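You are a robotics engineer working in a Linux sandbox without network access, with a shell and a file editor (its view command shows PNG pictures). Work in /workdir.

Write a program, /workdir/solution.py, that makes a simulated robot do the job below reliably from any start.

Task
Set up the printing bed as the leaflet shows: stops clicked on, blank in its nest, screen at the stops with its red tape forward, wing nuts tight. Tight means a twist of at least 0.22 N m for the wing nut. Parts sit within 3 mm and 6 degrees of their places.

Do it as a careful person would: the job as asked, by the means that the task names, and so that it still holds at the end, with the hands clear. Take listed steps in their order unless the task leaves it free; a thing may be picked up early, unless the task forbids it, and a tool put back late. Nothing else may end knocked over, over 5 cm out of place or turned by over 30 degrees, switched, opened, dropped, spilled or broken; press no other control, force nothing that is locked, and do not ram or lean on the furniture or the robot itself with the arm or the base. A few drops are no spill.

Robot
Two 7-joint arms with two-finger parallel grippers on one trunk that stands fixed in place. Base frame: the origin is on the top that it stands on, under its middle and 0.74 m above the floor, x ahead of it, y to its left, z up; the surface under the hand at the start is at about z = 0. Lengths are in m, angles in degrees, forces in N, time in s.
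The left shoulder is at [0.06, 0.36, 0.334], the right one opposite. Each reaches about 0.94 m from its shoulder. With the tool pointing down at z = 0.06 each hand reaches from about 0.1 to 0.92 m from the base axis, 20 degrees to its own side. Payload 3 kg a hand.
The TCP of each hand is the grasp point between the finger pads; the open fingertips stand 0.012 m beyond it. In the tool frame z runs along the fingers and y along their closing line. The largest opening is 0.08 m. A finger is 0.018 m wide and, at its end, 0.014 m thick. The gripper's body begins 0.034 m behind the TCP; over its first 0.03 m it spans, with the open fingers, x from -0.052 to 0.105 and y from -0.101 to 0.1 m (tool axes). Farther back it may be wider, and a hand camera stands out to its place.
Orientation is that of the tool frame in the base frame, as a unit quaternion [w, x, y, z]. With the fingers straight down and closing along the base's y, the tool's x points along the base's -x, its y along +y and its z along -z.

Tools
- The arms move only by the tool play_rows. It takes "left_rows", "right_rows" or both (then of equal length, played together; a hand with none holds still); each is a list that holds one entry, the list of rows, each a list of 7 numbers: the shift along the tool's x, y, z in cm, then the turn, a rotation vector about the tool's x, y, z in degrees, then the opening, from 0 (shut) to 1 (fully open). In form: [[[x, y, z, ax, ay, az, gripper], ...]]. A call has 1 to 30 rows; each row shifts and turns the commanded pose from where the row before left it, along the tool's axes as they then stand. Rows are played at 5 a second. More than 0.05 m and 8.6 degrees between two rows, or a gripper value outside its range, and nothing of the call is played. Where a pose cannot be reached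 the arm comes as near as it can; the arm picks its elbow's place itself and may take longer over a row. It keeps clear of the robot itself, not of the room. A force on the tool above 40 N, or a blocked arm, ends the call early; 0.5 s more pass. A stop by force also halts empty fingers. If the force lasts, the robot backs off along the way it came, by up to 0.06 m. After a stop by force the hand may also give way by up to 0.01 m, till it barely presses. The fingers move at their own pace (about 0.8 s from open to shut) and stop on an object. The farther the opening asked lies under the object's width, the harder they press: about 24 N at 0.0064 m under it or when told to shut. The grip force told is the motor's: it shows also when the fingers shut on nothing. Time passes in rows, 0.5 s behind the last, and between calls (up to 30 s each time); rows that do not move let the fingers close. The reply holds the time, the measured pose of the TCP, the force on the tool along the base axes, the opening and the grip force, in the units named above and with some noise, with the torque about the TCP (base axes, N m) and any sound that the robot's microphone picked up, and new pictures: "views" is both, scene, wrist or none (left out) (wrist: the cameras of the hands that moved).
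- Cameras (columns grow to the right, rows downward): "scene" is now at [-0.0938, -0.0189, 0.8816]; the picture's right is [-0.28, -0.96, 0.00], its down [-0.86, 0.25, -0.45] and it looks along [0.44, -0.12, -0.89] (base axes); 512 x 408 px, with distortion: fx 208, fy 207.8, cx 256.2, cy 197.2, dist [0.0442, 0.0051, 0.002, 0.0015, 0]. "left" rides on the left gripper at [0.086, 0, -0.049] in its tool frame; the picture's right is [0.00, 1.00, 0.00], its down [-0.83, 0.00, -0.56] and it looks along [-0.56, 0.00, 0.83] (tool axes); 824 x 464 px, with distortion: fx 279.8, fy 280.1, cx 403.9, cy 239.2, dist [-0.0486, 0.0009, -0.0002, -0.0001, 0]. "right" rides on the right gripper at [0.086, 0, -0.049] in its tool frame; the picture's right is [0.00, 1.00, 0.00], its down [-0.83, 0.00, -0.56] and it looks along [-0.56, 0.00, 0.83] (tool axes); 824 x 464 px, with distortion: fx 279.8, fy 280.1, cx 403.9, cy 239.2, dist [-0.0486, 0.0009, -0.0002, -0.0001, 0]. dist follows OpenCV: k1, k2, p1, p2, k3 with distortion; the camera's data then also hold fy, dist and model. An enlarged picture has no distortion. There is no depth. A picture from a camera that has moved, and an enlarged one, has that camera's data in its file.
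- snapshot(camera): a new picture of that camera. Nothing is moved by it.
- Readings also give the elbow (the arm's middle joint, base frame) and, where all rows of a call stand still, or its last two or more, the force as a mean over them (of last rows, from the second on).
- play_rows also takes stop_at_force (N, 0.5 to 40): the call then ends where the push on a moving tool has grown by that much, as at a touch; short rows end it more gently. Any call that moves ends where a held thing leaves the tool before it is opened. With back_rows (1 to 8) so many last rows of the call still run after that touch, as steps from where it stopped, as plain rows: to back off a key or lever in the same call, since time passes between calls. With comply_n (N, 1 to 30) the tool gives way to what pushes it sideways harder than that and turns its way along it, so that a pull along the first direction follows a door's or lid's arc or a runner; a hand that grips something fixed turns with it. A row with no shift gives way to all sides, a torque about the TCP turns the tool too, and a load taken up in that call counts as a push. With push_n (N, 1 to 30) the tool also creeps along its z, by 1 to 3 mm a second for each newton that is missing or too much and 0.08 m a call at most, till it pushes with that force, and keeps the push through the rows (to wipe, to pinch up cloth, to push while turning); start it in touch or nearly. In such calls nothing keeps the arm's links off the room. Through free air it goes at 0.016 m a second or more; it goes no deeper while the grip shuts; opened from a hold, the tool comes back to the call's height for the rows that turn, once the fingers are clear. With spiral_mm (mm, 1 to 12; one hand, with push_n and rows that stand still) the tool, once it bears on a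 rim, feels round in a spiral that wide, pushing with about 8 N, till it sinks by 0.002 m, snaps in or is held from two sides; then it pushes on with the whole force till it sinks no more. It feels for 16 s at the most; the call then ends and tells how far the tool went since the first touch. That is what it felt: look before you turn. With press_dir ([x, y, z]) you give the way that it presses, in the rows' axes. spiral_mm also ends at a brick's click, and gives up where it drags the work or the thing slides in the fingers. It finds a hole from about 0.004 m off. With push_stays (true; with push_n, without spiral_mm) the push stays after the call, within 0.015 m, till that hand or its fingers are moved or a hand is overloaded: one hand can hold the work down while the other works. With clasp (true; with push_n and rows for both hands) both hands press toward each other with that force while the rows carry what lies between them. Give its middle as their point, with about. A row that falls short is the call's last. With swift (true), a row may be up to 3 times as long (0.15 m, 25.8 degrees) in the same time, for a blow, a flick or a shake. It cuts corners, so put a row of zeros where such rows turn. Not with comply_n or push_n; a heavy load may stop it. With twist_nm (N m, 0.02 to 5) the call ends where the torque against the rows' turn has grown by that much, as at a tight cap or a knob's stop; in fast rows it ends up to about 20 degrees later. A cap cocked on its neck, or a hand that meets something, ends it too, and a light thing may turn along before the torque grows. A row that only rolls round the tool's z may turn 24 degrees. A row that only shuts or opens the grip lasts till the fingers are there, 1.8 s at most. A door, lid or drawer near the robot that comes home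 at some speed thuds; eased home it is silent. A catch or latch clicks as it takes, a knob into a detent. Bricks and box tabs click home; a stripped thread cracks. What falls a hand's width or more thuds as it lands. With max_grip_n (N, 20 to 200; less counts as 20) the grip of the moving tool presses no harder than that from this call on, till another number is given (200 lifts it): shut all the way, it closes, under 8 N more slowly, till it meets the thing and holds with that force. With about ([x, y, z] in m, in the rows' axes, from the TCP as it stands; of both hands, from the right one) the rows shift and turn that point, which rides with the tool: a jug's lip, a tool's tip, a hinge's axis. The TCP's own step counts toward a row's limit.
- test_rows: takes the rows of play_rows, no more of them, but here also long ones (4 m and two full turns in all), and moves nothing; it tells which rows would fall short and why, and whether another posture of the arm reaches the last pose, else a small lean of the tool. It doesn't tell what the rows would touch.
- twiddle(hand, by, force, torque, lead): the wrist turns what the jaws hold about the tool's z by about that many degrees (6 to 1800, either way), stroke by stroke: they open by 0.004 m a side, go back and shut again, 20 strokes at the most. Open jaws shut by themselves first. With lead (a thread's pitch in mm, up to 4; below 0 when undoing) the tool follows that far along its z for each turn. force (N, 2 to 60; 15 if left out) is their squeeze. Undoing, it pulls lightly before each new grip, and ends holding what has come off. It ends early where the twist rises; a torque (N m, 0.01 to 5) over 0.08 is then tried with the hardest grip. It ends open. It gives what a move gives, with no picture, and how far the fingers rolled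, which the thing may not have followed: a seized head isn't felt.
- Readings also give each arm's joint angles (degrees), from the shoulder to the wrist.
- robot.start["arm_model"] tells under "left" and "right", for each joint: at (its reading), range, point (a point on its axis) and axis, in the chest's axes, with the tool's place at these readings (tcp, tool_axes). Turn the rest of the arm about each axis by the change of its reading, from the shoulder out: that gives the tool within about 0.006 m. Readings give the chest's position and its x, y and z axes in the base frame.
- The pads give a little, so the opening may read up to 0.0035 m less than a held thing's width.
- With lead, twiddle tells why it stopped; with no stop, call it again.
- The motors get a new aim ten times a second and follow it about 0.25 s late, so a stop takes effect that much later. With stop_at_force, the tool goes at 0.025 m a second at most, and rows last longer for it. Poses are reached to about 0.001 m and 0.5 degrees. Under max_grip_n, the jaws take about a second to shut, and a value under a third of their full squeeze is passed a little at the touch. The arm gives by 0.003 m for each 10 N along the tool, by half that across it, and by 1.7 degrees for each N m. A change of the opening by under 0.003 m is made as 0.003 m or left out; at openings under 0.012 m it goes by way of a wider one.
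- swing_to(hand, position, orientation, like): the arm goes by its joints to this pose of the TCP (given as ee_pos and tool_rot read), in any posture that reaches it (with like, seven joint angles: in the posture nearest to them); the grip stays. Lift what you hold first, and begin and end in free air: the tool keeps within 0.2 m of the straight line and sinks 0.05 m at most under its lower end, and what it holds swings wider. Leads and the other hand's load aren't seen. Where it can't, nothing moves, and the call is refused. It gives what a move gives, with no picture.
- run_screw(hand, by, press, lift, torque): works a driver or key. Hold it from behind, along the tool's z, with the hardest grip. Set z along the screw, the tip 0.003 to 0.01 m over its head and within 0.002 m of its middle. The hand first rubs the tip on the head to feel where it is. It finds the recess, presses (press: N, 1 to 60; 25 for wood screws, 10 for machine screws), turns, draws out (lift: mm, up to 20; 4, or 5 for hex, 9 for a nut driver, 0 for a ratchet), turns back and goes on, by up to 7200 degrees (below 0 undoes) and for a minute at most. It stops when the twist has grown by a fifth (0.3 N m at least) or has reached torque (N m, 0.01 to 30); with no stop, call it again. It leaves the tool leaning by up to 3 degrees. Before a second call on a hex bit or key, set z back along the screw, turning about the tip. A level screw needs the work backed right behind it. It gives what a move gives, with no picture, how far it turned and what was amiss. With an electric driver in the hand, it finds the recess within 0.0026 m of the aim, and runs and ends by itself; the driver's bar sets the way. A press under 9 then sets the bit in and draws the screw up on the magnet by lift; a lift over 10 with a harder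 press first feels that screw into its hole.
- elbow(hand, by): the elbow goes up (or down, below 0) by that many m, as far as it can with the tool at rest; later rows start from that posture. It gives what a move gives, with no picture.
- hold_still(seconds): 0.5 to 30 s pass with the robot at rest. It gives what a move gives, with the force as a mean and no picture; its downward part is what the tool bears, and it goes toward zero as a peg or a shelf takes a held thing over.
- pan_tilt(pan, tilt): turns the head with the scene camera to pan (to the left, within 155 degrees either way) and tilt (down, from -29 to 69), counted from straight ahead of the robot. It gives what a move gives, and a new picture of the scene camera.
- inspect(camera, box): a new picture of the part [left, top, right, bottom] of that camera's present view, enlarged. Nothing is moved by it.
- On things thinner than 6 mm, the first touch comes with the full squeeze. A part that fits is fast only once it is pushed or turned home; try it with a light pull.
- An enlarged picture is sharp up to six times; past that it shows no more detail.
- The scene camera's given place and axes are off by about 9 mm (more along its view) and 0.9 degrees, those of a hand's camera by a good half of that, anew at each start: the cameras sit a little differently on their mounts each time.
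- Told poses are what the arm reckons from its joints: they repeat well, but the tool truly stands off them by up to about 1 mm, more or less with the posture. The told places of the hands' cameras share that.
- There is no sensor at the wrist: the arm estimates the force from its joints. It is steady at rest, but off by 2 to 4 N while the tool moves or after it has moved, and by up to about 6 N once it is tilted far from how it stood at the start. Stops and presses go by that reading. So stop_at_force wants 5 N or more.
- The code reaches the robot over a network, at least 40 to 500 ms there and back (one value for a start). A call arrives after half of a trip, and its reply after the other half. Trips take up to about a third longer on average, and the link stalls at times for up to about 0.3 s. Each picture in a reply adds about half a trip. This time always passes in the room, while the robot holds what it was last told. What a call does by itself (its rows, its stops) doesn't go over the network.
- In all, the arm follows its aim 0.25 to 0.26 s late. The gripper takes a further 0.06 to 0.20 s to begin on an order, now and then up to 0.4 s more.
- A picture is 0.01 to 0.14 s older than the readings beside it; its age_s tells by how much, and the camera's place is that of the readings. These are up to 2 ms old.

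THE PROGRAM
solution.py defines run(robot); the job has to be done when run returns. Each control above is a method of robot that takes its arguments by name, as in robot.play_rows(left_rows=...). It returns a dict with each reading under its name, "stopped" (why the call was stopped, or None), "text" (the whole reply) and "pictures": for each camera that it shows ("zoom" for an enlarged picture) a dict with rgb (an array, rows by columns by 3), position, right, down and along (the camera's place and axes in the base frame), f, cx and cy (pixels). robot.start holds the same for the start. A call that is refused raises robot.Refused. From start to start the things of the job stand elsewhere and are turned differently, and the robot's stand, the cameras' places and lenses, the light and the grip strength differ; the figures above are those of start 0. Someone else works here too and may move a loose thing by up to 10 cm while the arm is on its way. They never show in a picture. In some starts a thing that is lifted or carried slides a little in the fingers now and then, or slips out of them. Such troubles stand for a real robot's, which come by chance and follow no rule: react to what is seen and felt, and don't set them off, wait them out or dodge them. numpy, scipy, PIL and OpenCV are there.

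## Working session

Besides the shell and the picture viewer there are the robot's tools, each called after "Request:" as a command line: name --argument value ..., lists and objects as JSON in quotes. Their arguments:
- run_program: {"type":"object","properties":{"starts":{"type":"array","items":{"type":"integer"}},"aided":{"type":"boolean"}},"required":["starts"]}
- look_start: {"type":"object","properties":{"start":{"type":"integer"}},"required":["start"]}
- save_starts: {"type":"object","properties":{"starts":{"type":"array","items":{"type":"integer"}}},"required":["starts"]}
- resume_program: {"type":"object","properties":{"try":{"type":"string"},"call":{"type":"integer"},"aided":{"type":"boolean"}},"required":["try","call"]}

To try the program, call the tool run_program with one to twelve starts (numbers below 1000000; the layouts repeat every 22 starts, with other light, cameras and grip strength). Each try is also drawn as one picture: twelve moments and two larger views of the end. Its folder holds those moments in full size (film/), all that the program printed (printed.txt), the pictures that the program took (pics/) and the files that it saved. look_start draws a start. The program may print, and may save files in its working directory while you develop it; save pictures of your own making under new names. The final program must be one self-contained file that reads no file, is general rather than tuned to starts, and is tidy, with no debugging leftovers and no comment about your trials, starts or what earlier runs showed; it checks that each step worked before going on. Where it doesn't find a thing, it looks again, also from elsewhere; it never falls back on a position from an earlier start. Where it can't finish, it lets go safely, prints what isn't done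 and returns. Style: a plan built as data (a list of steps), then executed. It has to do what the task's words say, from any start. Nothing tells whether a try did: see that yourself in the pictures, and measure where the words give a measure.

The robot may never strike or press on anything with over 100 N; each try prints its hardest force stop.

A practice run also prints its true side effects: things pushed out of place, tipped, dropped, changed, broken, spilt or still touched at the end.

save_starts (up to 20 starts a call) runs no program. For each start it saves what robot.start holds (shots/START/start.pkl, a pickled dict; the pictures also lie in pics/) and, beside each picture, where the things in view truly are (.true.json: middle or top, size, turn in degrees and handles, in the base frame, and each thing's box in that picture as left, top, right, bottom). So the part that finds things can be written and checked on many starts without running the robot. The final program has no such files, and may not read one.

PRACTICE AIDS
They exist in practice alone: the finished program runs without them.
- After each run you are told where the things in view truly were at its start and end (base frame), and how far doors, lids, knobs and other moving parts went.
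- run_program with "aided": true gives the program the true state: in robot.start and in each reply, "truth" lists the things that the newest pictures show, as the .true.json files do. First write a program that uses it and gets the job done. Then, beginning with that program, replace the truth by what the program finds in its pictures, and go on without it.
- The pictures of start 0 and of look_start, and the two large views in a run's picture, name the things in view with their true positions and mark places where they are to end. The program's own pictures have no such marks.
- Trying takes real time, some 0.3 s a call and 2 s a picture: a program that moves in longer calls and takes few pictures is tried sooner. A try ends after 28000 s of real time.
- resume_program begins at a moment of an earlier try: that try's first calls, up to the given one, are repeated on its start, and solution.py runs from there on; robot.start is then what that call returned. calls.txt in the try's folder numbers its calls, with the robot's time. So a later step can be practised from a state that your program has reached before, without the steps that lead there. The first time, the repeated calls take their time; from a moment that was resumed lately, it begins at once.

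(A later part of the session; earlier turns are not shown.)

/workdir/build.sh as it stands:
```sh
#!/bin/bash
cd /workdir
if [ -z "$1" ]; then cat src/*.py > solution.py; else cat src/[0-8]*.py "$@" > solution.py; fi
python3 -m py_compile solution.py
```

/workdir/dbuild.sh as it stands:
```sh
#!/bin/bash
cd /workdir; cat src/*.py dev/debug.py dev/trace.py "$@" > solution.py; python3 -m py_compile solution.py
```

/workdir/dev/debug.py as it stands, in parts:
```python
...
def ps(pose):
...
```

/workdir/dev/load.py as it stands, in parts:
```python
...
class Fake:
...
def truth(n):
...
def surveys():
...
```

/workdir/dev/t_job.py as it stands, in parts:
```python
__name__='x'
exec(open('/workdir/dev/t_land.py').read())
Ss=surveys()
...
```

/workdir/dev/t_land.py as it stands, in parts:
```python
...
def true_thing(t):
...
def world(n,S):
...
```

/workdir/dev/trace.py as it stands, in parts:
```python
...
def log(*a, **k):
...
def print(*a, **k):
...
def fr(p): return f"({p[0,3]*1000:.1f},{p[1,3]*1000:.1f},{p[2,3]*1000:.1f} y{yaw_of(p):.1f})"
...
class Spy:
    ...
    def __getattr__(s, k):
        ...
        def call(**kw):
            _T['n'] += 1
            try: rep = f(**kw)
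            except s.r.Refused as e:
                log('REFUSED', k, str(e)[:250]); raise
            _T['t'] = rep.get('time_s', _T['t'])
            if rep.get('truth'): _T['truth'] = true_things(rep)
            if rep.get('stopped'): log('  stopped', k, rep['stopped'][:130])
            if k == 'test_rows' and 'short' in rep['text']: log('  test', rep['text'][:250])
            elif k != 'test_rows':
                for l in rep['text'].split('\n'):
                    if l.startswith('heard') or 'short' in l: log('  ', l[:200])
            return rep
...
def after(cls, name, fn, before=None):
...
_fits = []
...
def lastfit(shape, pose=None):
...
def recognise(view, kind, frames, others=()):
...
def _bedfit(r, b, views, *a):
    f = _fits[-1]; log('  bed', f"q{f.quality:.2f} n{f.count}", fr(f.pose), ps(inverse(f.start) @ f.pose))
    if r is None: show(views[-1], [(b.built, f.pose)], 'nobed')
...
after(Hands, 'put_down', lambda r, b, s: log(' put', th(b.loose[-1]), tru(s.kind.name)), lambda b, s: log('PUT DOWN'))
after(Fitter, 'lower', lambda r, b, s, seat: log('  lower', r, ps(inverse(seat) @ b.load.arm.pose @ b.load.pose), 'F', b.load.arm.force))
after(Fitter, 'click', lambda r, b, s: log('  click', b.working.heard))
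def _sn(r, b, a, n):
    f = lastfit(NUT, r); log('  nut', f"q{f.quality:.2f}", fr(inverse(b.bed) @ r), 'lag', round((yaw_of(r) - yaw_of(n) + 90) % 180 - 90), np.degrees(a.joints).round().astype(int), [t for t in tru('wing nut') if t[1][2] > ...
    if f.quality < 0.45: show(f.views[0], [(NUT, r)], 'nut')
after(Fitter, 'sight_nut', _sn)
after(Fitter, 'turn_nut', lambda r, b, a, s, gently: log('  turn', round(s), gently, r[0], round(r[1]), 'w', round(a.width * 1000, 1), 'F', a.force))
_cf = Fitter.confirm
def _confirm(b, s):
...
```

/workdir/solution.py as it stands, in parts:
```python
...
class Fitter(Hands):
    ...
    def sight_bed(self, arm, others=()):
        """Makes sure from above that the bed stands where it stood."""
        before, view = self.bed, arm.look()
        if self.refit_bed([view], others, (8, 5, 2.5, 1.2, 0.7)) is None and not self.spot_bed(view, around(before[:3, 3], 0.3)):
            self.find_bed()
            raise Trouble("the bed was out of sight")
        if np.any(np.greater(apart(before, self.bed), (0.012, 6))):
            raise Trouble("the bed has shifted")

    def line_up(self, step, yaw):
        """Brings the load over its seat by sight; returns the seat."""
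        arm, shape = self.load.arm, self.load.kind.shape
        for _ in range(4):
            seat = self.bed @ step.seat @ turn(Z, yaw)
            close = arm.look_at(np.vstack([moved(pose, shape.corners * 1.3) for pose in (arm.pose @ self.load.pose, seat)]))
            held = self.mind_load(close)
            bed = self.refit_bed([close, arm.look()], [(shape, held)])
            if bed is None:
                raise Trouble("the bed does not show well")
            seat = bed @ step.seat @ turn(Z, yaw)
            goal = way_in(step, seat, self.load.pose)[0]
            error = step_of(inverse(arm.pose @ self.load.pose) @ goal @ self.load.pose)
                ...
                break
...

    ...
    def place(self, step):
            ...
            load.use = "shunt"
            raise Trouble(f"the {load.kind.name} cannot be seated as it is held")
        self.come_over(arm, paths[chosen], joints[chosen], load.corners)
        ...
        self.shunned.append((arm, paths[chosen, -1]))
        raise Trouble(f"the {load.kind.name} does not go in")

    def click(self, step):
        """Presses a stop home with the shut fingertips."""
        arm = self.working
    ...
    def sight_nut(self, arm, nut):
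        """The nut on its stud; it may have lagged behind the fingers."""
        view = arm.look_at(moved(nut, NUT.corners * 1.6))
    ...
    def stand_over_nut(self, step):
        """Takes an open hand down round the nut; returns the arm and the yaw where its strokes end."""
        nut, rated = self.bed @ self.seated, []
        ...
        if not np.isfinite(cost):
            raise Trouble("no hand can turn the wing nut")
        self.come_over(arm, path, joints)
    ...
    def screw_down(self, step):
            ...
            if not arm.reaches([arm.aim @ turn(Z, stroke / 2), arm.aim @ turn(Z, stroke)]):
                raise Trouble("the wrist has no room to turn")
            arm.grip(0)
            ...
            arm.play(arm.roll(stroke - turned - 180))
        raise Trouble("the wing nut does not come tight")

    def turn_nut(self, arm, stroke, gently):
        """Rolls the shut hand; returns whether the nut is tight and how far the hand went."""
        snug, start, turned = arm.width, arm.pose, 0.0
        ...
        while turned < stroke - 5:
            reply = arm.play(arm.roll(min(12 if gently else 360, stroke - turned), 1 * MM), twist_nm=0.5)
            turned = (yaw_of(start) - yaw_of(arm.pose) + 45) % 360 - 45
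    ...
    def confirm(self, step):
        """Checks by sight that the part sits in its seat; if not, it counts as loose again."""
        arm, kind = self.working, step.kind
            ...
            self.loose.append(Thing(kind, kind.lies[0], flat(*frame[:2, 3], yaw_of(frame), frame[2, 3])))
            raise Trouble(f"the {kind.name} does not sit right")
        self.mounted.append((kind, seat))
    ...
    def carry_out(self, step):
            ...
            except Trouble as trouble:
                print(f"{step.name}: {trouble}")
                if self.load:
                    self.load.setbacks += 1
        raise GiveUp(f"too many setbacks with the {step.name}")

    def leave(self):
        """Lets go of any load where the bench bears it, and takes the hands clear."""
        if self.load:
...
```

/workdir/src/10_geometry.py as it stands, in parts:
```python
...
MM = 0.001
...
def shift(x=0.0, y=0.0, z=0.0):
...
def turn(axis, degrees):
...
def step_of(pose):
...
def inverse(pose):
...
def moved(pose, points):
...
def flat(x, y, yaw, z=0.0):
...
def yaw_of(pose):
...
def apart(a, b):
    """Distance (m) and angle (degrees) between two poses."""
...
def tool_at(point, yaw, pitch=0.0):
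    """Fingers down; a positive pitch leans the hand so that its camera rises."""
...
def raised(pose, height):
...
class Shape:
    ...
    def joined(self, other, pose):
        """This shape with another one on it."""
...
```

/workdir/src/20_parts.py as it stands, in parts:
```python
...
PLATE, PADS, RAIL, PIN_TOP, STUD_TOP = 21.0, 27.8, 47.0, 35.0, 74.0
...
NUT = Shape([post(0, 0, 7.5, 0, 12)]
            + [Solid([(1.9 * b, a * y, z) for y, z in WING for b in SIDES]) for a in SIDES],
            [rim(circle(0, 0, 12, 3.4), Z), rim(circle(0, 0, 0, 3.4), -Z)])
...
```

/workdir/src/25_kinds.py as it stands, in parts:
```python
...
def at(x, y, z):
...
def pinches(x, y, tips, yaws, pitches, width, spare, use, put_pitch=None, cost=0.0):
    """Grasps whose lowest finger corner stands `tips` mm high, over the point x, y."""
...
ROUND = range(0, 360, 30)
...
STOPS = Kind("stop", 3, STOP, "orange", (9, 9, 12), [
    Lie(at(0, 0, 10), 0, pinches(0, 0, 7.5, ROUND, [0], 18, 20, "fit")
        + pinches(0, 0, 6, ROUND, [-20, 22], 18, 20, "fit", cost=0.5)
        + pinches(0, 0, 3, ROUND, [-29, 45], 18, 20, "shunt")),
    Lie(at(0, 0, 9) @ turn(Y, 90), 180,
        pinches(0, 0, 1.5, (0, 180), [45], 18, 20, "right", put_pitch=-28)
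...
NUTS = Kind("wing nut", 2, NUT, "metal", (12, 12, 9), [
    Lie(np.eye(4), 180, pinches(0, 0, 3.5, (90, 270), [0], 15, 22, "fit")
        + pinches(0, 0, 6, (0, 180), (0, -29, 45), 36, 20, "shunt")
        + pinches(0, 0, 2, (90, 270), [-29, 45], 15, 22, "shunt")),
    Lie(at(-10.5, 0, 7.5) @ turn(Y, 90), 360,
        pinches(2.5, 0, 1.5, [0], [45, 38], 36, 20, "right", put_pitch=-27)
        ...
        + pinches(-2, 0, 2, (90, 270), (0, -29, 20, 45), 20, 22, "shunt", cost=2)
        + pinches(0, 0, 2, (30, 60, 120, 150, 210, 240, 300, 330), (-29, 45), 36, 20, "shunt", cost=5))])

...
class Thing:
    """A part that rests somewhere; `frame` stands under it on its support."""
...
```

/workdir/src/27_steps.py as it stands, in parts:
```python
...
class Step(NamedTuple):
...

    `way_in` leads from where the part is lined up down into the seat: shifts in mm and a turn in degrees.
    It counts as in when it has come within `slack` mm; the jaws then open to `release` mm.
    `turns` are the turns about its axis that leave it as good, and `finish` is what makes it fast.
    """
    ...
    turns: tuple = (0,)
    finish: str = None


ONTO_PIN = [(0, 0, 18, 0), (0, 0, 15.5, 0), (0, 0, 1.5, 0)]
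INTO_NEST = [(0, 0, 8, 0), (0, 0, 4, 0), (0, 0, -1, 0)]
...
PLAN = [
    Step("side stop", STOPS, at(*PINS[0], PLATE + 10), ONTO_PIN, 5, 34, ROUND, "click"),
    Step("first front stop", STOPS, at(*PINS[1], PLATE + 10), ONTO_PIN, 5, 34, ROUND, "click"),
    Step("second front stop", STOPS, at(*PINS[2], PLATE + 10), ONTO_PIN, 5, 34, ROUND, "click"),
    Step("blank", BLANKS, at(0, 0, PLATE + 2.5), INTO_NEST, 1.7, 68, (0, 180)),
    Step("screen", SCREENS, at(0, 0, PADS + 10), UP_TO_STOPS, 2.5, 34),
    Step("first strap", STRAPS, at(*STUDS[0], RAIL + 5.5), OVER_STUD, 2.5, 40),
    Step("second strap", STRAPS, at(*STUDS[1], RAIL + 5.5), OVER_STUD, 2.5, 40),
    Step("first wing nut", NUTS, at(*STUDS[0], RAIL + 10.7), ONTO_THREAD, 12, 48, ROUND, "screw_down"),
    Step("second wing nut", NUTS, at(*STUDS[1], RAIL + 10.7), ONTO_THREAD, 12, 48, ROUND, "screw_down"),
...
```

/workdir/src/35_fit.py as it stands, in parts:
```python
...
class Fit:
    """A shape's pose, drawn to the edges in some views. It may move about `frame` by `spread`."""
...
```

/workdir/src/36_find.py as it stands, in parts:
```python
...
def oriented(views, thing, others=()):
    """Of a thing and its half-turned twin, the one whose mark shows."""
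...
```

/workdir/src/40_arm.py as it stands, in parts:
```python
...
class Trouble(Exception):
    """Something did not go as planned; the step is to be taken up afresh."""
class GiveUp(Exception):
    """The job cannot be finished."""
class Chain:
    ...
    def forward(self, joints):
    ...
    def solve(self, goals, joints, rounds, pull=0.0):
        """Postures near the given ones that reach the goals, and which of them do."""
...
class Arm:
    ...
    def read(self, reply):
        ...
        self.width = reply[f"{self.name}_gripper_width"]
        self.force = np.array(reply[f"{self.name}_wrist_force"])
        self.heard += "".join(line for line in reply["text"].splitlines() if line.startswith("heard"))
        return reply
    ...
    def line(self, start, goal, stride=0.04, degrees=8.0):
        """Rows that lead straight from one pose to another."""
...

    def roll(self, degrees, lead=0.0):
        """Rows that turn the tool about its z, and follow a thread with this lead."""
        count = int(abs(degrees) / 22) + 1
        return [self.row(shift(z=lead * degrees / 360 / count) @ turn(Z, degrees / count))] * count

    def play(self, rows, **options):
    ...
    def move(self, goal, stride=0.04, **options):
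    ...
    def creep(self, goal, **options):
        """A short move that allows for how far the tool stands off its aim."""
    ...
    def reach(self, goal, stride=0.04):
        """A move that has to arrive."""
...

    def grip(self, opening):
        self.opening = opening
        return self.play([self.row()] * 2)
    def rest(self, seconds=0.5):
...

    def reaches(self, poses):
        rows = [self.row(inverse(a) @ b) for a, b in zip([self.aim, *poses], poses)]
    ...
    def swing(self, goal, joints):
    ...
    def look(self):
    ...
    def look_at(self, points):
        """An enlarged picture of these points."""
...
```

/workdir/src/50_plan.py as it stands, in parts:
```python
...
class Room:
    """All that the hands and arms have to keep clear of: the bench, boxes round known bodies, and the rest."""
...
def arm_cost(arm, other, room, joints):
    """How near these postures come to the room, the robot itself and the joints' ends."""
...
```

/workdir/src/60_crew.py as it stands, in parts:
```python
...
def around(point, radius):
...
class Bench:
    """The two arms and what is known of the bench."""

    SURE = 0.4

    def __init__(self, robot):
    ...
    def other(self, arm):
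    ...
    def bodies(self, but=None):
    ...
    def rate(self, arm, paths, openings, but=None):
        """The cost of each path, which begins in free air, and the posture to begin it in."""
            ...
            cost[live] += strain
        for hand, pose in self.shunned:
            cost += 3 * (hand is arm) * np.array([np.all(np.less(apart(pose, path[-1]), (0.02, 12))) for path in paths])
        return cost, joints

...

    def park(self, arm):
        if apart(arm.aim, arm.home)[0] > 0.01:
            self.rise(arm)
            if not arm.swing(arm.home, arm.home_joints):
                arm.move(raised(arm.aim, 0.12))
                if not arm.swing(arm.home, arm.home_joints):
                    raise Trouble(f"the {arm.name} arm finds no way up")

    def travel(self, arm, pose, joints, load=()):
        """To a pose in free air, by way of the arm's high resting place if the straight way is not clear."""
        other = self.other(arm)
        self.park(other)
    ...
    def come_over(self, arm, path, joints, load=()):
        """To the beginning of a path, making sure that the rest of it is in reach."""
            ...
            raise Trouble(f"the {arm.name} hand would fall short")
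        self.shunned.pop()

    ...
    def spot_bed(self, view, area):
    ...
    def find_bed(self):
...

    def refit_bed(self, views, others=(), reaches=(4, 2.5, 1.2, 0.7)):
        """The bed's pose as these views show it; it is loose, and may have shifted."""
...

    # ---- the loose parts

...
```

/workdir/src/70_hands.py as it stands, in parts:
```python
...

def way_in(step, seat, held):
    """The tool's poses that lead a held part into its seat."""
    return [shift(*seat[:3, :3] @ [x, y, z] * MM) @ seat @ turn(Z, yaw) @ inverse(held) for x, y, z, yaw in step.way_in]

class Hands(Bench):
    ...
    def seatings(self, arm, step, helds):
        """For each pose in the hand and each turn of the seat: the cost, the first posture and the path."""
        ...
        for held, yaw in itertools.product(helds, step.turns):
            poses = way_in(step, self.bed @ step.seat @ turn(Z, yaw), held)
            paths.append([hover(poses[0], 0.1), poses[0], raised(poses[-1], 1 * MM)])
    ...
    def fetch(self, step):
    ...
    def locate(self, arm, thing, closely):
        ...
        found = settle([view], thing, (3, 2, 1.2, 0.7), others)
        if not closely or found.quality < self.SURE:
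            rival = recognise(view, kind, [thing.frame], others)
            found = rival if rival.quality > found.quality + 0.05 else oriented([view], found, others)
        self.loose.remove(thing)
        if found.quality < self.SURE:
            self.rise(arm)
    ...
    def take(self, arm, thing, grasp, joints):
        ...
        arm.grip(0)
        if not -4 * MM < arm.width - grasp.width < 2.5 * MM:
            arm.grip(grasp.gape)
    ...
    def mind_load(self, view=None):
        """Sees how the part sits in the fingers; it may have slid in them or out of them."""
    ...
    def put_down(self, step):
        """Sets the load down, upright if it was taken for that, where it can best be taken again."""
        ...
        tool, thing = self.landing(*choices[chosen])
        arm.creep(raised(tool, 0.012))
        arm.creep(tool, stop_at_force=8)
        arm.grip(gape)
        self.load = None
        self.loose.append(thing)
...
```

```bash
cd /workdir && cat > /tmp/sub.py <<'E'
def sub(f,a,b):
    f='/workdir/'+f; s=open(f).read(); assert s.count(a)==1,(f,a,s.count(a))
    open(f,'w').write(s.replace(a,b))
def between(f,a,z,b):
    f='/workdir/'+f; s=open(f).read(); assert s.count(a)==1,(f,a,s.count(a)); i=s.index(a); j=s.index(z,i) if z else len(s)
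    open(f,'w').write(s[:i]+b+s[j:])
E
python3 - <<'E'
exec(open('/tmp/sub.py').read())
sub('src/25_kinds.py','''        + pinches(0, 0, 2, (30, 60, 120, 150, 210, 240, 300, 330), (-29, 45), 36, 20, "shunt", cost=5))])''','''        + pinches(0, 0, 2, ROUND, (-29, 52), 36, 20, "shunt", cost=5))])''')
f='src/40_arm.py'
sub(f,'''        self.force = np.array(reply[f"{self.name}_wrist_force"])
''','''        self.force, self.twist = np.array(reply[f"{self.name}_wrist_force"]), reply[f"{self.name}_wrist_torque"][2]
''')
sub(f,'''    def roll(self, degrees, lead=0.0):
        """Rows that turn the tool about its z, and follow a thread with this lead."""
        count = int(abs(degrees) / 22) + 1
''','''    def roll(self, degrees, lead=0.0):
        """Rows that turn the tool about its z, and follow a thread with this lead."""
        count = int(abs(degrees) / 22) + 1
''')
sub(f,'''    def grip(self, opening):
''','''    def ease(self, goal):
        """A move in small steps that ends where the tool falls behind; returns whether it got there."""
        way = (goal - self.aim)[:3, 3]
        way /= np.linalg.norm(way) + 1e-9
        for row in self.line(self.aim, goal, 2 * MM):
            if self.play([row])["stopped"] or (self.aim - self.pose)[:3, 3] @ way > 2 * MM:
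                return False
        return True

    def feel(self):
        """Feels round for the way down under a part that bears on a rim, and pushes the part in lightly."""
        self.play([self.row()] * 2, push_n=8, spiral_mm=3, press_dir=(-self.aim[2, :3]).tolist())
        self.aim = self.pose

    def let_go(self, opening):
        """Takes any push or pull off the part, then opens the jaws."""
        self.move(raised(self.aim, (self.pose - self.aim)[2, 3]), 2 * MM)
        self.grip(opening)

    def grip(self, opening):
''')
sub(f,'''    def reaches(self, poses):''','''    def steady_twist(self):
        """The mean torque about the upright, at rest."""
        return np.mean([self.rest()[f"{self.name}_wrist_torque"][2] for _ in range(3)])

    def reaches(self, poses):''')
f='src/27_steps.py'
sub(f,'''    `way_in` leads from where the part is lined up down into the seat: shifts in mm and a turn in degrees.
    It counts as in when it has come within `slack` mm; the jaws then open to `release` mm.
    `turns` are the turns about its axis that leave it as good, and `finish` is what makes it fast.''','''    `way_in` leads from where the part is lined up down into the seat, in mm from the seat.
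    It counts as in when it has come within `slack` mm; the jaws then open to `release` mm.
    `turns` are the turns about its axis that leave it as good, and `finish` is what ends the step.''')
sub(f,'finish: str = None','finish: str = "confirm"')
between(f,'ONTO_PIN = [','\nPLAN','''ONTO_PIN = [(0, 0, 18), (0, 0, 15.5), (0, 0, 2.5)]
INTO_NEST = [(0, 0, 8), (0, 0, 4), (0, 0, -0.5)]
UP_TO_STOPS = [(1.5, -2, 24), (1.5, -2, 16), (1.5, 0.7, 15.5), (1.5, 0.7, 8), (0.8, 0.2, 1), (0, 0, -1)]
OVER_STUD = [(0, 0, 32), (0, 0, 28), (0, 0, -0.5)]
ONTO_THREAD = [(0, 0, 22), (0, 0, 18), (0, 0, 7)]
''')
s=open('/workdir/'+f).read().replace('ONTO_PIN, 5,','ONTO_PIN, 8,').replace('OVER_STUD, 2.5,','OVER_STUD, 4,').replace('ONTO_THREAD, 12,','ONTO_THREAD, 10.5,'); open('/workdir/'+f,'w').write(s)

f='src/60_crew.py'
sub(f,'''        for hand, pose in self.shunned:
            cost += 3 * (hand is arm) * np.array([np.all(np.less(apart(pose, path[-1]), (0.02, 12))) for path in paths])
        return cost, joints''','''        failures = np.array([sum(hand is arm and np.all(np.less(apart(pose, path[-1]), (0.02, 12)))
                                 for hand, pose in self.shunned) for path in paths])
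        return cost + np.where(failures > 2, np.inf, 4 * failures), joints''')
between(f,'    def park(self, arm):','    def travel(','''    def park(self, arm):
        if apart(arm.aim, arm.home)[0] > 0.01:
            self.rise(arm)
            if not arm.swing(arm.home, arm.home_joints):
                arm.move(raised(arm.aim, max(0, 0.4 - arm.aim[2, 3])))
                arm.move(shift(*(arm.home - arm.aim)[:3, 3]) @ arm.aim)
                arm.aim = arm.pose
                if not arm.swing(arm.home, arm.home_joints) and arm.pose[2, 3] < 0.45:
                    raise Trouble(f"the {arm.name} arm finds no way up")

''')
between(f,'    def refit_bed(','    # ---- the loose parts','''    def refit_bed(self, views, others=()):
        """The bed's pose as these views show it; it is loose, and may have shifted."""
        others, spread = [*others, *self.bodies()[1:]], np.array([0.01, 0.01, 0.001, 0.004, 0.004, 0.1])
        fit = max((Fit(views, self.built, self.bed, spread, reaches, others=others)
                   for reaches in ((4, 2.5, 1.2, 0.7), (10, 6, 4, 2.5, 1.2, 0.7))), key=lambda fit: fit.quality)
        if fit.quality < 0.3:
            return None
        self.bed = flat(*fit.pose[:2, 3], yaw_of(fit.pose))
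        return fit.pose

''')
f='src/70_hands.py'
sub(f,'''    return [shift(*seat[:3, :3] @ [x, y, z] * MM) @ seat @ turn(Z, yaw) @ inverse(held) for x, y, z, yaw in step.way_in]''','''    return [shift(*bed[:3, :3] @ offset * MM) @ bed @ step.seat @ turn(Z, yaw) @ inverse(held) for offset in step.way_in]''')
sub(f,'def way_in(step, seat, held):','def way_in(step, bed, yaw, held):')
sub(f,'way_in(step, self.bed @ step.seat @ turn(Z, yaw), held)','way_in(step, self.bed, yaw, held)')
between(f,'''        if not closely or found.quality < self.SURE:''','''        self.loose.remove(thing)
        if found.quality < self.SURE:''','''        for frames in ([thing.frame], [at(x, y, 0) @ thing.frame for x in (-4, 4) for y in (-4, 4)]):
            if found.quality < self.CERTAIN or not closely and len(frames) == 1:
                rival = recognise(view, kind, frames, others)
                found = rival if rival.quality > found.quality + 0.05 else oriented([view], found, others)
''')
sub('src/60_crew.py','    SURE = 0.4\n','    SURE, CERTAIN = 0.4, 0.55\n')
between(f,'''        if not -4 * MM < arm.width - grasp.width < 2.5 * MM:''','''        self.shunned.pop()''','''        least = 8 * MM if grasp.use == "shunt" else grasp.width - 4 * MM
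        if not least < arm.width < grasp.width + 2.5 * MM:
            arm.grip(grasp.gape)
            raise Trouble(f"the fingers did not close on the {thing.kind.name} as they should")
        if thing.frame[2, 3] > (PLATE - 2) * MM and not arm.ease(raised(arm.aim, 0.026)):
            arm.let_go(grasp.gape)
            raise Trouble(f"the {thing.kind.name} is caught on the bed")
''')
sub(f,'''        arm.creep(raised(tool, 0.012))
        arm.creep(tool, stop_at_force=8)
        arm.grip(gape)
''','''        arm.creep(raised(tool, 0.008))
        arm.ease(raised(arm.aim, tool[2, 3] - arm.pose[2, 3]))
        arm.let_go(gape)
''')
E
cat > src/80_job.py <<'E'


# ---------------------------------------------------------------- the job

class Fitter(Hands):
    """Carries the plan's steps out; `seated` is the pose on the bed of a part whose step is yet to be finished."""

    NUT_GRIP = 17 * MM
    TIGHT = 0.42  # N m: what the task asks, and more than the torque reading may be off

    def __init__(self, robot):
        super().__init__(robot)
        self.seated, self.working = None, None

    def sight_bed(self, arm, others=()):
        """Makes sure from above that the bed stands where it stood."""
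        before, view = self.bed, arm.look()
        if self.refit_bed([view], others) is None and not self.spot_bed(view, around(before[:3, 3], 0.3)):
            self.find_bed()
            raise Trouble("the bed was out of sight")
        if np.any(np.greater(apart(before, self.bed), (0.012, 6))):
            raise Trouble("the bed has shifted")

    def line_up(self, step, yaw):
        """Brings the load over its seat by sight; returns the way in."""
        arm, shape = self.load.arm, self.load.kind.shape
        for _ in range(4):
            poses = arm.pose @ self.load.pose, self.bed @ step.seat @ turn(Z, yaw)
            close = arm.look_at(np.vstack([moved(pose, shape.corners * 1.3) for pose in poses]))
            bed = self.refit_bed([close, arm.look()], [(shape, self.mind_load(close))])
            if bed is None:
                raise Trouble("the bed does not show well")
            way = way_in(step, bed, yaw, self.load.pose)
            error = step_of(inverse(arm.pose @ self.load.pose) @ way[0] @ self.load.pose)
            arm.creep(way[0])
            if np.hypot(*error[:2]) < 1.2 * MM and np.linalg.norm(error[3:]) < 0.025:
                break
        return way

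    def lower(self, step, way):
        """Leads the load into its seat, by feel where it bears on a rim; returns whether it went in."""
        arm = self.load.arm
        seated = way[-1][2, 3] + (step.slack - step.way_in[-1][2]) * MM
        arm.creep(way[1])
        bias = arm.aim @ inverse(arm.pose)
        all(arm.ease(bias @ goal) for goal in way[2:])
        for _ in range(2):
            if arm.pose[2, 3] > seated:
                arm.feel()
        return arm.pose[2, 3] < seated

    def place(self, step):
        load = self.load
        arm = load.arm
        cost, joints, paths = (rated[0] for rated in self.seatings(arm, step, [load.pose]))
        chosen = cost.argmin()
        if not np.isfinite(cost[chosen]):
            load.use = "shunt"
            raise Trouble(f"the {load.kind.name} cannot be seated as it is held")
        self.come_over(arm, paths[chosen], joints[chosen], load.corners)
        arm.rest()
        self.sight_bed(arm, [(load.kind.shape, self.mind_load())])
        for _ in range(2):
            arm.reach(raised(way_in(step, self.bed, step.turns[chosen], load.pose)[0], 4 * MM), 0.03)
            way = self.line_up(step, step.turns[chosen])
            arm.heard = ""
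            if self.lower(step, way) or not arm.ease(raised(arm.aim, way[0][2, 3] - arm.aim[2, 3])):
                self.seated, self.working = inverse(self.bed) @ arm.pose @ load.pose, arm
                self.load = None
                return arm.let_go(step.release * MM)
        self.shunned.append((arm, paths[chosen, -1]))
        raise Trouble(f"the {load.kind.name} does not go in")

    def click(self, step):
        """Presses a stop home with the shut fingertips."""
        arm = self.working
        tips = moved(arm.aim, np.array([[-9, 0, 12], [9, 0, 12]]) * MM)
        lowest = tips[tips[:, 2] < tips[:, 2].min() + 2 * MM].mean(0)
        touch = shift(*moved(self.bed @ step.seat, [0, 0, 10 * MM]) - lowest) @ arm.aim
        proud = max(0, (self.seated - step.seat)[2, 3])
        for _ in range(2):
            if "snap" not in arm.heard:
                arm.reach(raised(arm.aim, max(0, touch[2, 3] + proud + 10 * MM - arm.aim[2, 3])), 0.015)
                arm.grip(0)
                arm.creep(raised(touch, proud + 3 * MM))
                idle = arm.force[2]
                while "snap" not in arm.heard and arm.force[2] - idle < 31 and arm.aim[2, 3] > touch[2, 3] - 16 * MM:
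                    if arm.move(raised(arm.aim, -2 * MM), 1.1 * MM)["stopped"]:
                        break
                arm.move(raised(touch, proud + 8 * MM), 0.01)
        if "snap" not in arm.heard:
            self.confirm(step)
        self.seated = step.seat

    def sight_nut(self, arm, step):
        """The nut on its stud; it may have lagged behind the fingers."""
        nut = self.bed @ self.seated
        view = arm.look_at(moved(nut, NUT.corners * 1.6))
        spread, others = np.array([0.003, 0.003, 0.0015, 0, 0, 0.3]), self.bodies()
        fits = [Fit([view], NUT, nut @ turn(Z, lag), spread, (4, 2.5, 1.2, 0.6), others=others) for lag in (0, 20, 40)]
        if max(fit.quality for fit in fits) < self.CERTAIN:
            fits += [Fit([view], NUT, raised(nut, rise * MM) @ turn(Z, lag), spread, (4, 2.5, 1.2, 0.6), others=others)
                     for lag in range(0, 180, 30) for rise in (-3, 0, 3)]
        fit = max(fits, key=lambda fit: fit.quality)
        if fit.quality < 0.3:
            if (self.seated - step.seat)[2, 3] > 5 * MM:
                self.seated = None
            raise Trouble("the wing nut does not show on its stud")
        self.seated = inverse(self.bed) @ fit.pose
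        return fit.pose

    def stand_over_nut(self, step):
        """Takes an open hand down round the nut; returns the arm and the yaw where its strokes end."""
        nut, rated = self.bed @ self.seated, []
        paths = [[tool_at(nut[:3, 3] + (self.NUT_GRIP + height) * Z, yaw + back)
                  for height, back in ((0.14, 180), (0, 180), (0, 215), (0, 120), (0, 60), (0, 0))] for yaw in ROUND]
        for arm in self.skilled:
            cost, joints = self.rate(arm, paths, step.release * MM)
            rated += zip(cost + 0.3 * (arm is not self.working), joints, paths, itertools.repeat(arm))
        cost, joints, path, arm = min(rated, key=lambda entry: entry[0])
        if not np.isfinite(cost):
            raise Trouble("no hand can turn the wing nut")
        self.come_over(arm, path, joints)
        self.working = arm
        arm.grip(step.release * MM)
        self.sight_bed(arm, [(NUT, nut)])
        self.seated = at(*(step.seat - self.seated)[:2, 3] / MM, 0) @ self.seated
        arm.reach(tool_at((self.bed @ self.seated)[:3, 3] + (self.NUT_GRIP + 0.025) * Z, yaw_of(path[1])), 0.03)
        return arm, path[-1]

    def screw_down(self, step):
        """Turns the nut by its hub and wings, half a turn a stroke, till it is down and tight."""
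        arm, last = self.stand_over_nut(step)
        for _ in range(30):
            nut = self.sight_nut(arm, step)
            down = (self.seated - step.seat)[2, 3] < 2 * MM
            stroke = (yaw_of(nut) + 90 - yaw_of(last) - 35) % 180 + 35
            arm.creep(tool_at(nut[:3, 3] + self.NUT_GRIP * Z, yaw_of(last) + stroke))
            if not arm.reaches([arm.aim @ turn(Z, stroke / 2), arm.aim @ turn(Z, stroke)]):
                self.shunned.append((arm, last))
                raise Trouble("the wrist has no room to turn")
            arm.grip(0)
            tight, turned = self.turn_nut(arm, stroke, gently=down)
            arm.grip(step.release * MM)
            self.seated = raised(self.seated, -turned / 360 * MM) @ turn(Z, -turned)
            if tight and down:
                return
            arm.play(arm.roll(stroke - turned - 180))
        raise Trouble("the wing nut does not come tight")

    def turn_nut(self, arm, stroke, gently):
        """Rolls the shut hand; returns whether the nut is tight and how far the hand went."""
        if not 10 * MM < arm.width < 16 * MM:
            return False, 0.0
        start, turned = arm.pose, 0.0
        idle = arm.steady_twist() if gently else arm.twist
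        for _ in range(30):
            gently |= bool(arm.play(arm.roll(min(10 if gently else 360, stroke - turned), 1 * MM),
                                    **({} if gently else {"twist_nm": 0.5}))["stopped"])
            turned = (yaw_of(start) - yaw_of(arm.pose) + 45) % 360 - 45
            if arm.twist - idle > self.TIGHT - 0.1 and arm.steady_twist() - idle > self.TIGHT or arm.width > 19 * MM:
                return True, turned
            if turned > stroke - 5:
                break
        return False, turned

    def confirm(self, step):
        """Checks by sight that the part sits in its seat; if not, it counts as loose again."""
        arm, kind = self.working, step.kind
        arm.move(raised(arm.aim, max(0, step.seat[2, 3] + 0.06 - arm.aim[2, 3])), 0.02)
        seat = min((step.seat @ turn(Z, yaw) for yaw in step.turns), key=lambda seat: apart(seat, self.seated)[1])
        close = arm.look_at(moved(self.bed @ seat, kind.shape.corners * 1.5))
        bed = self.refit_bed([close, arm.look()], [(kind.shape, self.bed @ seat)])
        bed = self.bed if bed is None else bed
        spread = np.array([0.003, 0.003, 0.001, 0.02, 0.02, 0.1 if kind.lies[0].period else 0])
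        fit = Fit([close], kind.shape, bed @ seat, spread, (3, 2, 1, 0.6), others=self.bodies())
        distance, angle = apart(fit.pose, bed @ seat)
        if fit.quality < 0.35 or distance > 2.2 * MM or angle > 4:
            frame, self.seated = fit.pose @ inverse(kind.lies[0].pose), None
            self.loose.append(Thing(kind, kind.lies[0], flat(*frame[:2, 3], yaw_of(frame), frame[2, 3])))
            raise Trouble(f"the {kind.name} does not sit right")
        self.seated = seat

    def carry_out(self, step):
        for _ in range(30):
            try:
                if self.seated is not None:
                    getattr(self, step.finish)(step)
                    self.mounted.append((step.kind, self.seated))
                    self.built, self.seated = self.built.joined(step.kind.shape, self.seated), None
                    return
                if self.load is None:
                    self.fetch(step)
                elif self.load.use == "fit" and self.load.setbacks < 2:
                    self.place(step)
                else:
                    self.put_down(step)
            except Trouble as trouble:
                print(f"{step.name}: {trouble}")
                if self.load:
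                    self.load.setbacks += 1
        raise GiveUp(f"too many setbacks with the {step.name}")

    def leave(self):
        """Lets go of any load where the bench bears it, and takes the hands clear."""
        if self.load:
            arm = self.load.arm
            arm.move(raised(arm.aim, -moved(arm.aim, self.load.corners)[:, 2].min()), 0.02, stop_at_force=8)
            arm.let_go(self.load.grasp.gape)
        for arm in self.arms:
            try:
                self.park(arm)
            except Trouble as trouble:
                print(trouble)
E
python3 - <<'E'
exec(open('/tmp/sub.py').read())
f='dev/trace.py'
sub(f,"""after(Fitter, 'lower', lambda r, b, s, seat: log('  lower', r, ps(inverse(seat) @ b.load.arm.pose @ b.load.pose), 'F', b.load.arm.force))""",
"""after(Fitter, 'lower', lambda r, b, s, way: log('  lower', r, ps(inverse(way[-1]) @ b.load.arm.pose), 'F', b.load.arm.force, np.degrees(b.load.arm.joints).round().astype(int)))
after(Arm, 'ease', lambda r, a, g: r or log('  ease blocked', ps(inverse(g) @ a.pose), 'F', a.force))
after(Arm, 'steady_twist', lambda r, a: log('   twist', round(r, 2), round(a.twist, 2), 'w', round(a.width * 1000, 1)))""")
sub(f,"""            if rep.get('stopped'): log('  stopped', k, rep['stopped'][:130])""","""            if rep.get('stopped'): log('  stopped', k, rep['stopped'][:130])
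            if 'since the first' in rep['text']: log('  ', [l for l in rep['text'].split('\\n') if 'since the first' in l][0][:120])""")
sub(f,"""def _sn(r, b, a, n):
    f = lastfit(NUT, r); log('  nut', f"q{f.quality:.2f}", fr(inverse(b.bed) @ r), 'lag', round((yaw_of(r) - yaw_of(n) + 90) % 180 - 90),""","""def _sn(r, b, a, s):
    f = lastfit(NUT, r); n = f.start; log('  nut', f"q{f.quality:.2f}", fr(inverse(b.bed) @ r),""")
sub(f,"""'w', round(a.width * 1000, 1), 'F', a.force))
_cf""","""'w', round(a.width * 1000, 1), 'F', a.force, 'T', a.twist))
_cf""")
sub(f,"""    f = _fits[-1]; log('  bed',""","""    f = max(_fits[-2:], key=lambda f: f.quality); log('  bed',""")
E
./dbuild.sh && python3 dev/t_job.py 6 5 2>&1 | cut -c1-250
```

```text
6 side stop left fit 0.8 5.8 | 
6 first front stop left fit 1.5 3.8 | 
6 second front stop right fit 0.7 1.9 | 
6 blank right fit 2.4 0.3 | 
6 screen right fit 2.3 0.4 | 
6 first strap left fit 2.0 1.1 | 
6 second strap right fit 2.4 0.5 | 
6 first wing nut left right 5.7 0.9 | put 7 (array([0.49 , 0.151, 0.   ]), 30) 1.9 0.8 2.1 | 6 first wing nut left fit 0.8 0.9 | 
6 second wing nut right shunt 21.6 0.3 | put 7 (array([ 0.42 , -0.579,  0.   ]), 30) 1.9 4.8 1.8 | 6 second wing nut right right 4.8 0.5 | put 7 (array([0.21 , 0.051, 0.   ]), 210) 1.2 1.2 2.0 | 6 second wing nut right fit 1.2 0.6 | 
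5 side stop left fit 1.8 4.2 | 
5 first front stop left fit 1.7 3.0 | 
5 second front stop left fit 2.6 1.5 | 
5 blank left shunt 6.7 0.2 | put 7 (array([0.32 , 0.925, 0.   ]), 60) 1.3 12.4 1.5 | 5 blank left shunt 8.1 0.2 | put 7 (array([0.32 , 0.925, 0.   ]), 60) 1.3 12.4 1.5 | 5 blank left shunt 8.1 0.2 | put 7 (array([0.32 , 0.925, 0.   ]), 60) 1.3 12.4 1
5 screen left fit 4.1 0.4 | 
5 first strap left fit 5.2 0.8 | 
5 second strap left shunt 8.0 0.4 | put 7 (array([0.45 , 0.165, 0.   ]), 270) 1.3 7.0 4.8 | 5 second strap right fit 7.0 0.5 | 
5 first wing nut right right 5.0 1.8 | put 7 (array([0.37 , 0.005, 0.   ]), 180) 1.2 7.5 1.6 | 5 first wing nut right shunt 6.4 1.3 | put 7 (array([0.37 , 0.005, 0.   ]), 0) 0.4 7.5 2.0 | 5 first wing nut right shunt 6.4 1.1 | put 7 (array([0.37 , 0.
5 second wing nut right shunt 6.4 1.3 | put 7 (array([0.35 , 0.075, 0.   ]), 30) 0.3 20 1.7 | 5 second wing nut right shunt 6.3 1.2 | put 7 (array([0.35 , 0.075, 0.   ]), 30) 0.3 20 1.6 | 5 second wing nut right shunt 6.3 1.2 | put 7 (array([0.35 , 0
```

```bash
cd /workdir && cat > /tmp/t5.py <<'E'
__name__='x'
exec(open('/workdir/dev/t_land.py').read())
Ss=surveys()
for n in range(22):
    T=truth(n); rb=Fake(n); b=Fitter(rb); b.skilled=b.arms
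    b.bed=[true_thing(t) for t in T if t['name']=='printing bed'][0].frame
    if n in Ss: b.land=world(n,Ss[n])[2]
    out=[]
    for step in PLAN:
        G=[g for g in step.kind.lies[0].grasps if g.use=='fit']
        if step.kind is STOPS: G=G[::12][:1]+G[12:14]
        helds=[inverse(g.tool)@step.kind.lies[0].pose for g in G]
        r=[]
        for a in b.arms:
            c,j,p=b.seatings(a,step,helds); k=np.unravel_index(c.argmin(),c.shape); r.append((c[k],a.name[0],G[k[0]].pitch,np.degrees(j[k][3])))
        c,a,p,j4=min(r); out.append(f"{c:.1f}{a}{p if p else ''}")
        if step.kind is NUTS:
            nut=b.bed@step.seat
            paths = [[tool_at(nut[:3, 3] + (b.NUT_GRIP + height) * Z, yaw + back) for height, back in ((0.14, 180), (0, 180), (0, 215), (0, 120), (0, 60), (0, 0))] for yaw in ROUND]
            out[-1]+='('+' '.join(f"{b.rate(a,paths,0.048)[0].min():.1f}" for a in b.arms)+')'
        b.built=b.built.joined(step.kind.shape,step.seat)
    print(n,*out)
E
python3 /tmp/t5.py
```

```text
0 0.2l 0.2l22 0.1l 1.4l 0.4l 0.8l30 0.8r30 0.1l(0.5 0.7) 0.1l(0.5 1.6)
1 0.2l 0.2l22 0.1l 1.4l 0.4l 0.8l30 0.8l30 0.1l(0.5 0.7) 0.1l(0.5 1.6)
2 0.2l22 0.1l 0.1l 1.4l 0.4l 0.8l30 0.8l30 0.5l(0.8 2.0) 0.2l(0.5 0.6)
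3 0.2l 0.2l22 0.1l 1.4l 0.4l 0.8l30 0.8l15 0.1l(0.5 0.7) 0.1l(0.5 1.6)
4 0.2l22 0.1l 0.1l 1.4l 0.4l 0.8l30 0.9l30 0.1l(0.6 10.1) 0.2l(0.6 1.8)
5 0.3l22 0.4l22 1.1l22 11.2l 1.2l30 1.0r-15 5.4r-15 6.8l(6.3 inf) infl(inf inf)
6 0.2l22 0.1l 0.1l 1.4l 0.4l 0.9l30 0.9l30 0.1l(0.5 1.2) 0.1l(0.5 0.6)
7 0.1l 0.2l 0.1l 1.4l 0.4l 0.8r30 0.9l15 0.1l(0.5 0.6) 0.1l(0.5 0.6)
8 0.2r22 0.2l 0.2l22 1.4l 0.5l 0.9l30 0.9l30 0.1l(0.5 2.7) 0.1l(0.6 inf)
9 0.2l 0.1l 0.2l 1.4l 0.4l 0.9l15 0.9l-15 0.1l(0.5 1.1) 0.1l(0.6 7.0)
10 0.2r22 0.1r 0.2r22 1.4l 0.4r 0.8l30 0.8l30 0.1l(0.5 0.6) 0.1l(0.5 2.7)
11 0.2l22 0.2l 0.1l 1.4l 0.4l 0.9l30 0.8l30 0.9l(1.2 2.3) 0.2r(0.7 0.6)
12 0.2l22 0.1l 0.1l 1.4l 0.4l 0.9l30 0.9l30 0.2l(0.6 1.8) 0.1l(0.5 0.6)
13 0.1r22 0.1r 0.2r22 1.6r 0.4r 0.8l30 0.8l30 0.1l(0.5 0.7) 0.2l(0.6 3.3)
14 0.3r22 0.2l22 0.2l 1.4l 0.5l15 0.8l30 0.8l30 0.1l(0.5 0.7) 0.1l(0.5 2.5)
15 0.2l 0.1l 0.2l22 1.4l 0.4l 0.9l-15 1.0l-15 0.1l(0.6 4.8) 0.2l(1.0 inf)
16 0.1r22 0.2r 0.2r22 1.6l 0.5r15 0.8l30 0.9l30 0.1l(0.5 0.9) 0.1l(0.6 4.1)
17 0.2l22 0.1l 0.1l 1.4l 0.4l 0.8l30 0.8l30 0.3l(0.7 2.7) 0.2l(0.6 0.6)
18 0.2r 0.2l22 0.1l 1.4l 0.4l 0.8l30 0.8r30 0.1l(0.5 0.6) 0.1l(0.5 0.7)
19 0.3l 0.2l 0.1l 1.4l 0.4l 0.9l30 0.9l30 0.1l(0.5 4.6) 0.1l(0.5 1.1)
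20 0.2l 0.1l 0.2l22 1.4l 0.4l 0.9l15 0.9l-15 0.1l(0.5 1.5) 0.1l(0.6 7.9)
21 0.2l22 0.1l 0.1l 1.4l 0.4l 0.8r30 0.8r30 0.2r(0.9 0.6) 0.1r(0.5 0.6)
```

```bash
cd /workdir && cat > /tmp/t6.py <<'E'
__name__='x'
exec(open('/workdir/dev/t_land.py').read())
rb=Fake(5); b=Fitter(rb); L,R=b.arms
print(np.degrees(L.chain.low).round(),np.degrees(L.chain.high).round())
rng=np.random.default_rng(0)
room=Room([])
for P in ((0.251,0.443,0.075),(0.367,0.414,0.075)):
  for a in (L,R):
    N=600; J=rng.uniform(a.chain.low,a.chain.high,(N,7)); g=np.repeat(tool_at(P,20)[None],N,0)
    J,ok=a.chain.solve(g,J,80); J=J[ok]; print(P,a.name,ok.sum())
    if len(J)==0: continue
    c=arm_cost(a,b.other(a),room,J); o=np.argsort(J[:,3])
    for k in o[:: max(1,len(o)//14)]:
        t,pts,ax=a.chain.forward(J[k:k+1]); print(np.degrees(J[k]).round().astype(int),round(c[k],1),'elbow',(pts[0,3]*1000).round(),'wrist',(pts[0,4]*1000).round())
E
python3 /tmp/t6.py
```

```text
[-164.  -99. -164.    6. -164.  -33. -209.] [164.  99. 164. 174. 164. 179. 119.]
(0.251, 0.443, 0.075) left 49
[ 132   -9 -148  159  161  -14 -158] 9.3 elbow [170. 418. 636.] wrist [339. 440. 282.]
[ -51    9   35  160  159  -14 -155] 6.8 elbow [170. 419. 636.] wrist [339. 436. 282.]
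[ 115  -10 -127  162  146  -15 -139] 7.5 elbow [164. 427. 636.] wrist [333. 411. 282.]
[ -74   12   65  164  135  -16 -126] 7.8 elbow [159. 435. 636.] wrist [324. 394. 282.]
[  29   12  -68  164 -133  -16  116] 10.3 elbow [184. 378. 636.] wrist [260. 530. 282.]
[  39   17  -80  168 -119  -19  100] 13.3 elbow [193. 357. 632.] wrist [235. 530. 282.]
[ -87   17   81  168  118  -19 -106] 13.7 elbow [148. 461. 632.] wrist [302. 371. 282.]
[  93  -18  -99  168  116  -20 -104] 14.7 elbow [147. 465. 631.] wrist [300. 370. 282.]
[ -89   20   83  169  112  -22 -100] 16.8 elbow [144. 476. 628.] wrist [295. 367. 282.]
[ 90 -21 -96 169 111 -22 -99] 17.9 elbow [143. 481. 626.] wrist [293. 366. 282.]
[ 90 -21 -96 170 110 -23 -98] 18.2 elbow [142. 482. 626.] wrist [292. 365. 282.]
[ 90 -21 -96 170 110 -23 -98] 18.3 elbow [142. 483. 625.] wrist [292. 365. 282.]
[ 90 -21 -96 170 110 -23 -98] 18.3 elbow [142. 483. 625.] wrist [292. 365. 282.]
[ 90 -21 -96 170 110 -23 -98] 18.4 elbow [142. 483. 625.] wrist [292. 365. 282.]
[-91  23  85 170 107 -24 -96] 20.1 elbow [140. 493. 622.] wrist [289. 364. 282.]
[ 88 -26 -94 171 105 -27 -93] 22.5 elbow [137. 506. 616.] wrist [286. 362. 282.]
[-93  28  86 171 103 -28 -92] 23.7 elbow [135. 515. 611.] wrist [284. 361. 282.]
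(0.251, 0.443, 0.075) right 0
(0.367, 0.414, 0.075) left 301
[   7   20  -22  140 -161  -23 -191] 5.3 elbow [240. 368. 606.] wrist [442. 460. 282.]
[ -53   26   54  145  130  -28 -115] 3.3 elbow [223. 466. 596.] wrist [430. 352. 282.]
[-116   63   81  163  -90   61   65] 5.6 elbow [  7. 653. 468.] wrist [304. 476. 282.]
[-82 -74 100 163  95  72 -44] inf elbow [ 97.  44. 408.] wrist [329. 335. 282.]
[-79 -87 101 163  99  84 -43] inf elbow [ 81.  34. 336.] wrist [327. 336. 282.]
[  57  -96 -102  164 -103   92   61] 8.7 elbow [-40. 667. 284.] wrist [301. 472. 282.]
[102  96 -78 164 103  92 -42] inf elbow [ 71.  37. 286.] wrist [325. 337. 282.]
[103  96 -78 164 103  92 -42] inf elbow [ 71.  37. 284.] wrist [325. 337. 282.]
[-77 -96 102 164 103  92 -42] inf elbow [ 71.  37. 284.] wrist [325. 337. 282.]
[  76  -18 -103  166  -61   20   52] 8.7 elbow [111. 490. 629.] wrist [293. 461. 282.]
[ 65   2 -72 171  11   9   2] 20.2 elbow [146. 360. 649.] wrist [283. 387. 282.]
[ -8   0  -2 171   0   9  10] 20.1 elbow [144. 374. 650.] wrist [281. 399. 282.]
[-36   0  25 171  -1   9  11] 20.2 elbow [144. 376. 650.] wrist [280. 400. 282.]
[-32   0  22 171  -1   9  11] 20.2 elbow [144. 376. 650.] wrist [280. 400. 282.]
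[ 127   -1 -138  171   -3    9   12] 21.8 elbow [143. 378. 650.] wrist [280. 402. 282.]
(0.367, 0.414, 0.075) right 0
```

Request:
look_start --start 5

```text
time_s: 0.0
left_ee_pos: [0.4388, 0.5086, 0.3202]
left_tool_rot: [-0.001, 0.0, 1.0, 0.0]
left_wrist_force: [0.0, 0.0, 0.0]
left_wrist_torque: [0.0, 0.0, 0.0]
left_gripper_width: 0.0799
left_finger_force: 0.0
left_joint angles: [-21.5, -23.8, 0.1, 145.1, 0.0, 58.7, -21.5]
left_elbow: [0.012, 0.341, 0.6559]
right_ee_pos: [0.5346, 0.1065, 0.2721]
right_tool_rot: [0.0, 0.0, 1.0, 0.0]
right_wrist_force: [0.0, 0.0, 0.0]
right_wrist_torque: [0.0, 0.0, 0.0]
right_gripper_width: 0.0799
right_finger_force: 0.0
right_joint angles: [40.4, 23.4, 4.8, 95.4, -2.2, 61.2, 45.9]
right_elbow: [0.2089, -0.2241, 0.591]
chest position: [0.0001, -0.0002, 0.3341]
chest axes: [[1.0, -0.0004, 0.0], [0.0004, 1.0, 0.0], [0.0, 0.0, 1.0]]
head pan, tilt: [33.4, 56.2]
pictures: runs/023_start5/pics/000_scene.png, runs/023_start5/pics/000_right.png, runs/023_start5/pics/000_left.png
```

View /workdir/runs/023_start5/pics/000_scene.png

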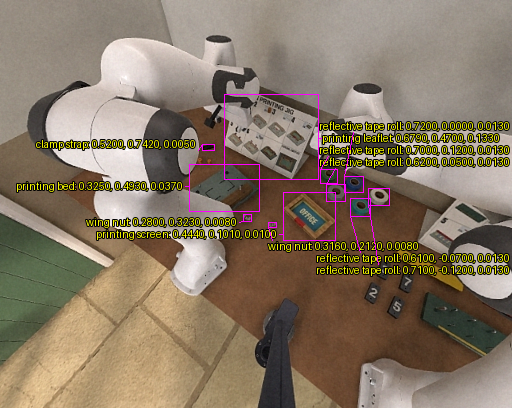

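```bash
cd /workdir && cat > dev/x8.py <<'E'

def run(robot):
    b = Bench(robot)
    for a in b.arms: b.park(a)
    L, R = b.arms
    def st(tag): print(tag, np.degrees(L.joints).round().astype(int), round(yaw_of(L.pose)), ps(inverse(L.aim) @ L.pose), L.force)
    for P, seeds in (((0.251, 0.443, 0.085), ([-30, 9, 15, 160, 159, -14, -155], [0, 12, -20, 160, -159, -14, 116])), ((0.367, 0.414, 0.085), ([-20, 22, 20, 141, 155, -24, -150],))):
        for seed in seeds:
            for yaw in (20,):
                goal = tool_at(P, yaw); top = raised(goal, 0.12)
                j, ok = L.chain.solve(top[None], np.radians([seed]), 40); print('plan', np.degrees(j).round(), ok)
                print('swing', L.swing(top, j[0])); st('top')
                print(robot.test_rows(left_rows=[[L.row(inverse(top) @ goal)]])['text'][:200])
                for k in range(3): L.move(raised(L.aim, -0.04)); st('down')
                for k in range(3): L.rest(1); st('rest')
                for sgn in (1, -1):
                    rows = [L.row(turn(Z, 20 * sgn))] * 17
                    print(robot.test_rows(left_rows=[rows])['text'][:260])
                sgn = 1 if L.joints[6] < 0 else -1
                for k in range(4):
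                    L.play(L.roll(sgn * 44)); st('roll')
                L.aim = L.pose
                L.move(raised(L.aim, 0.12)); st('up')
                print('home', L.swing(L.home, L.home_joints)); st('home')
E
./build.sh dev/debug.py dev/x8.py
```

```text
(no output)
```

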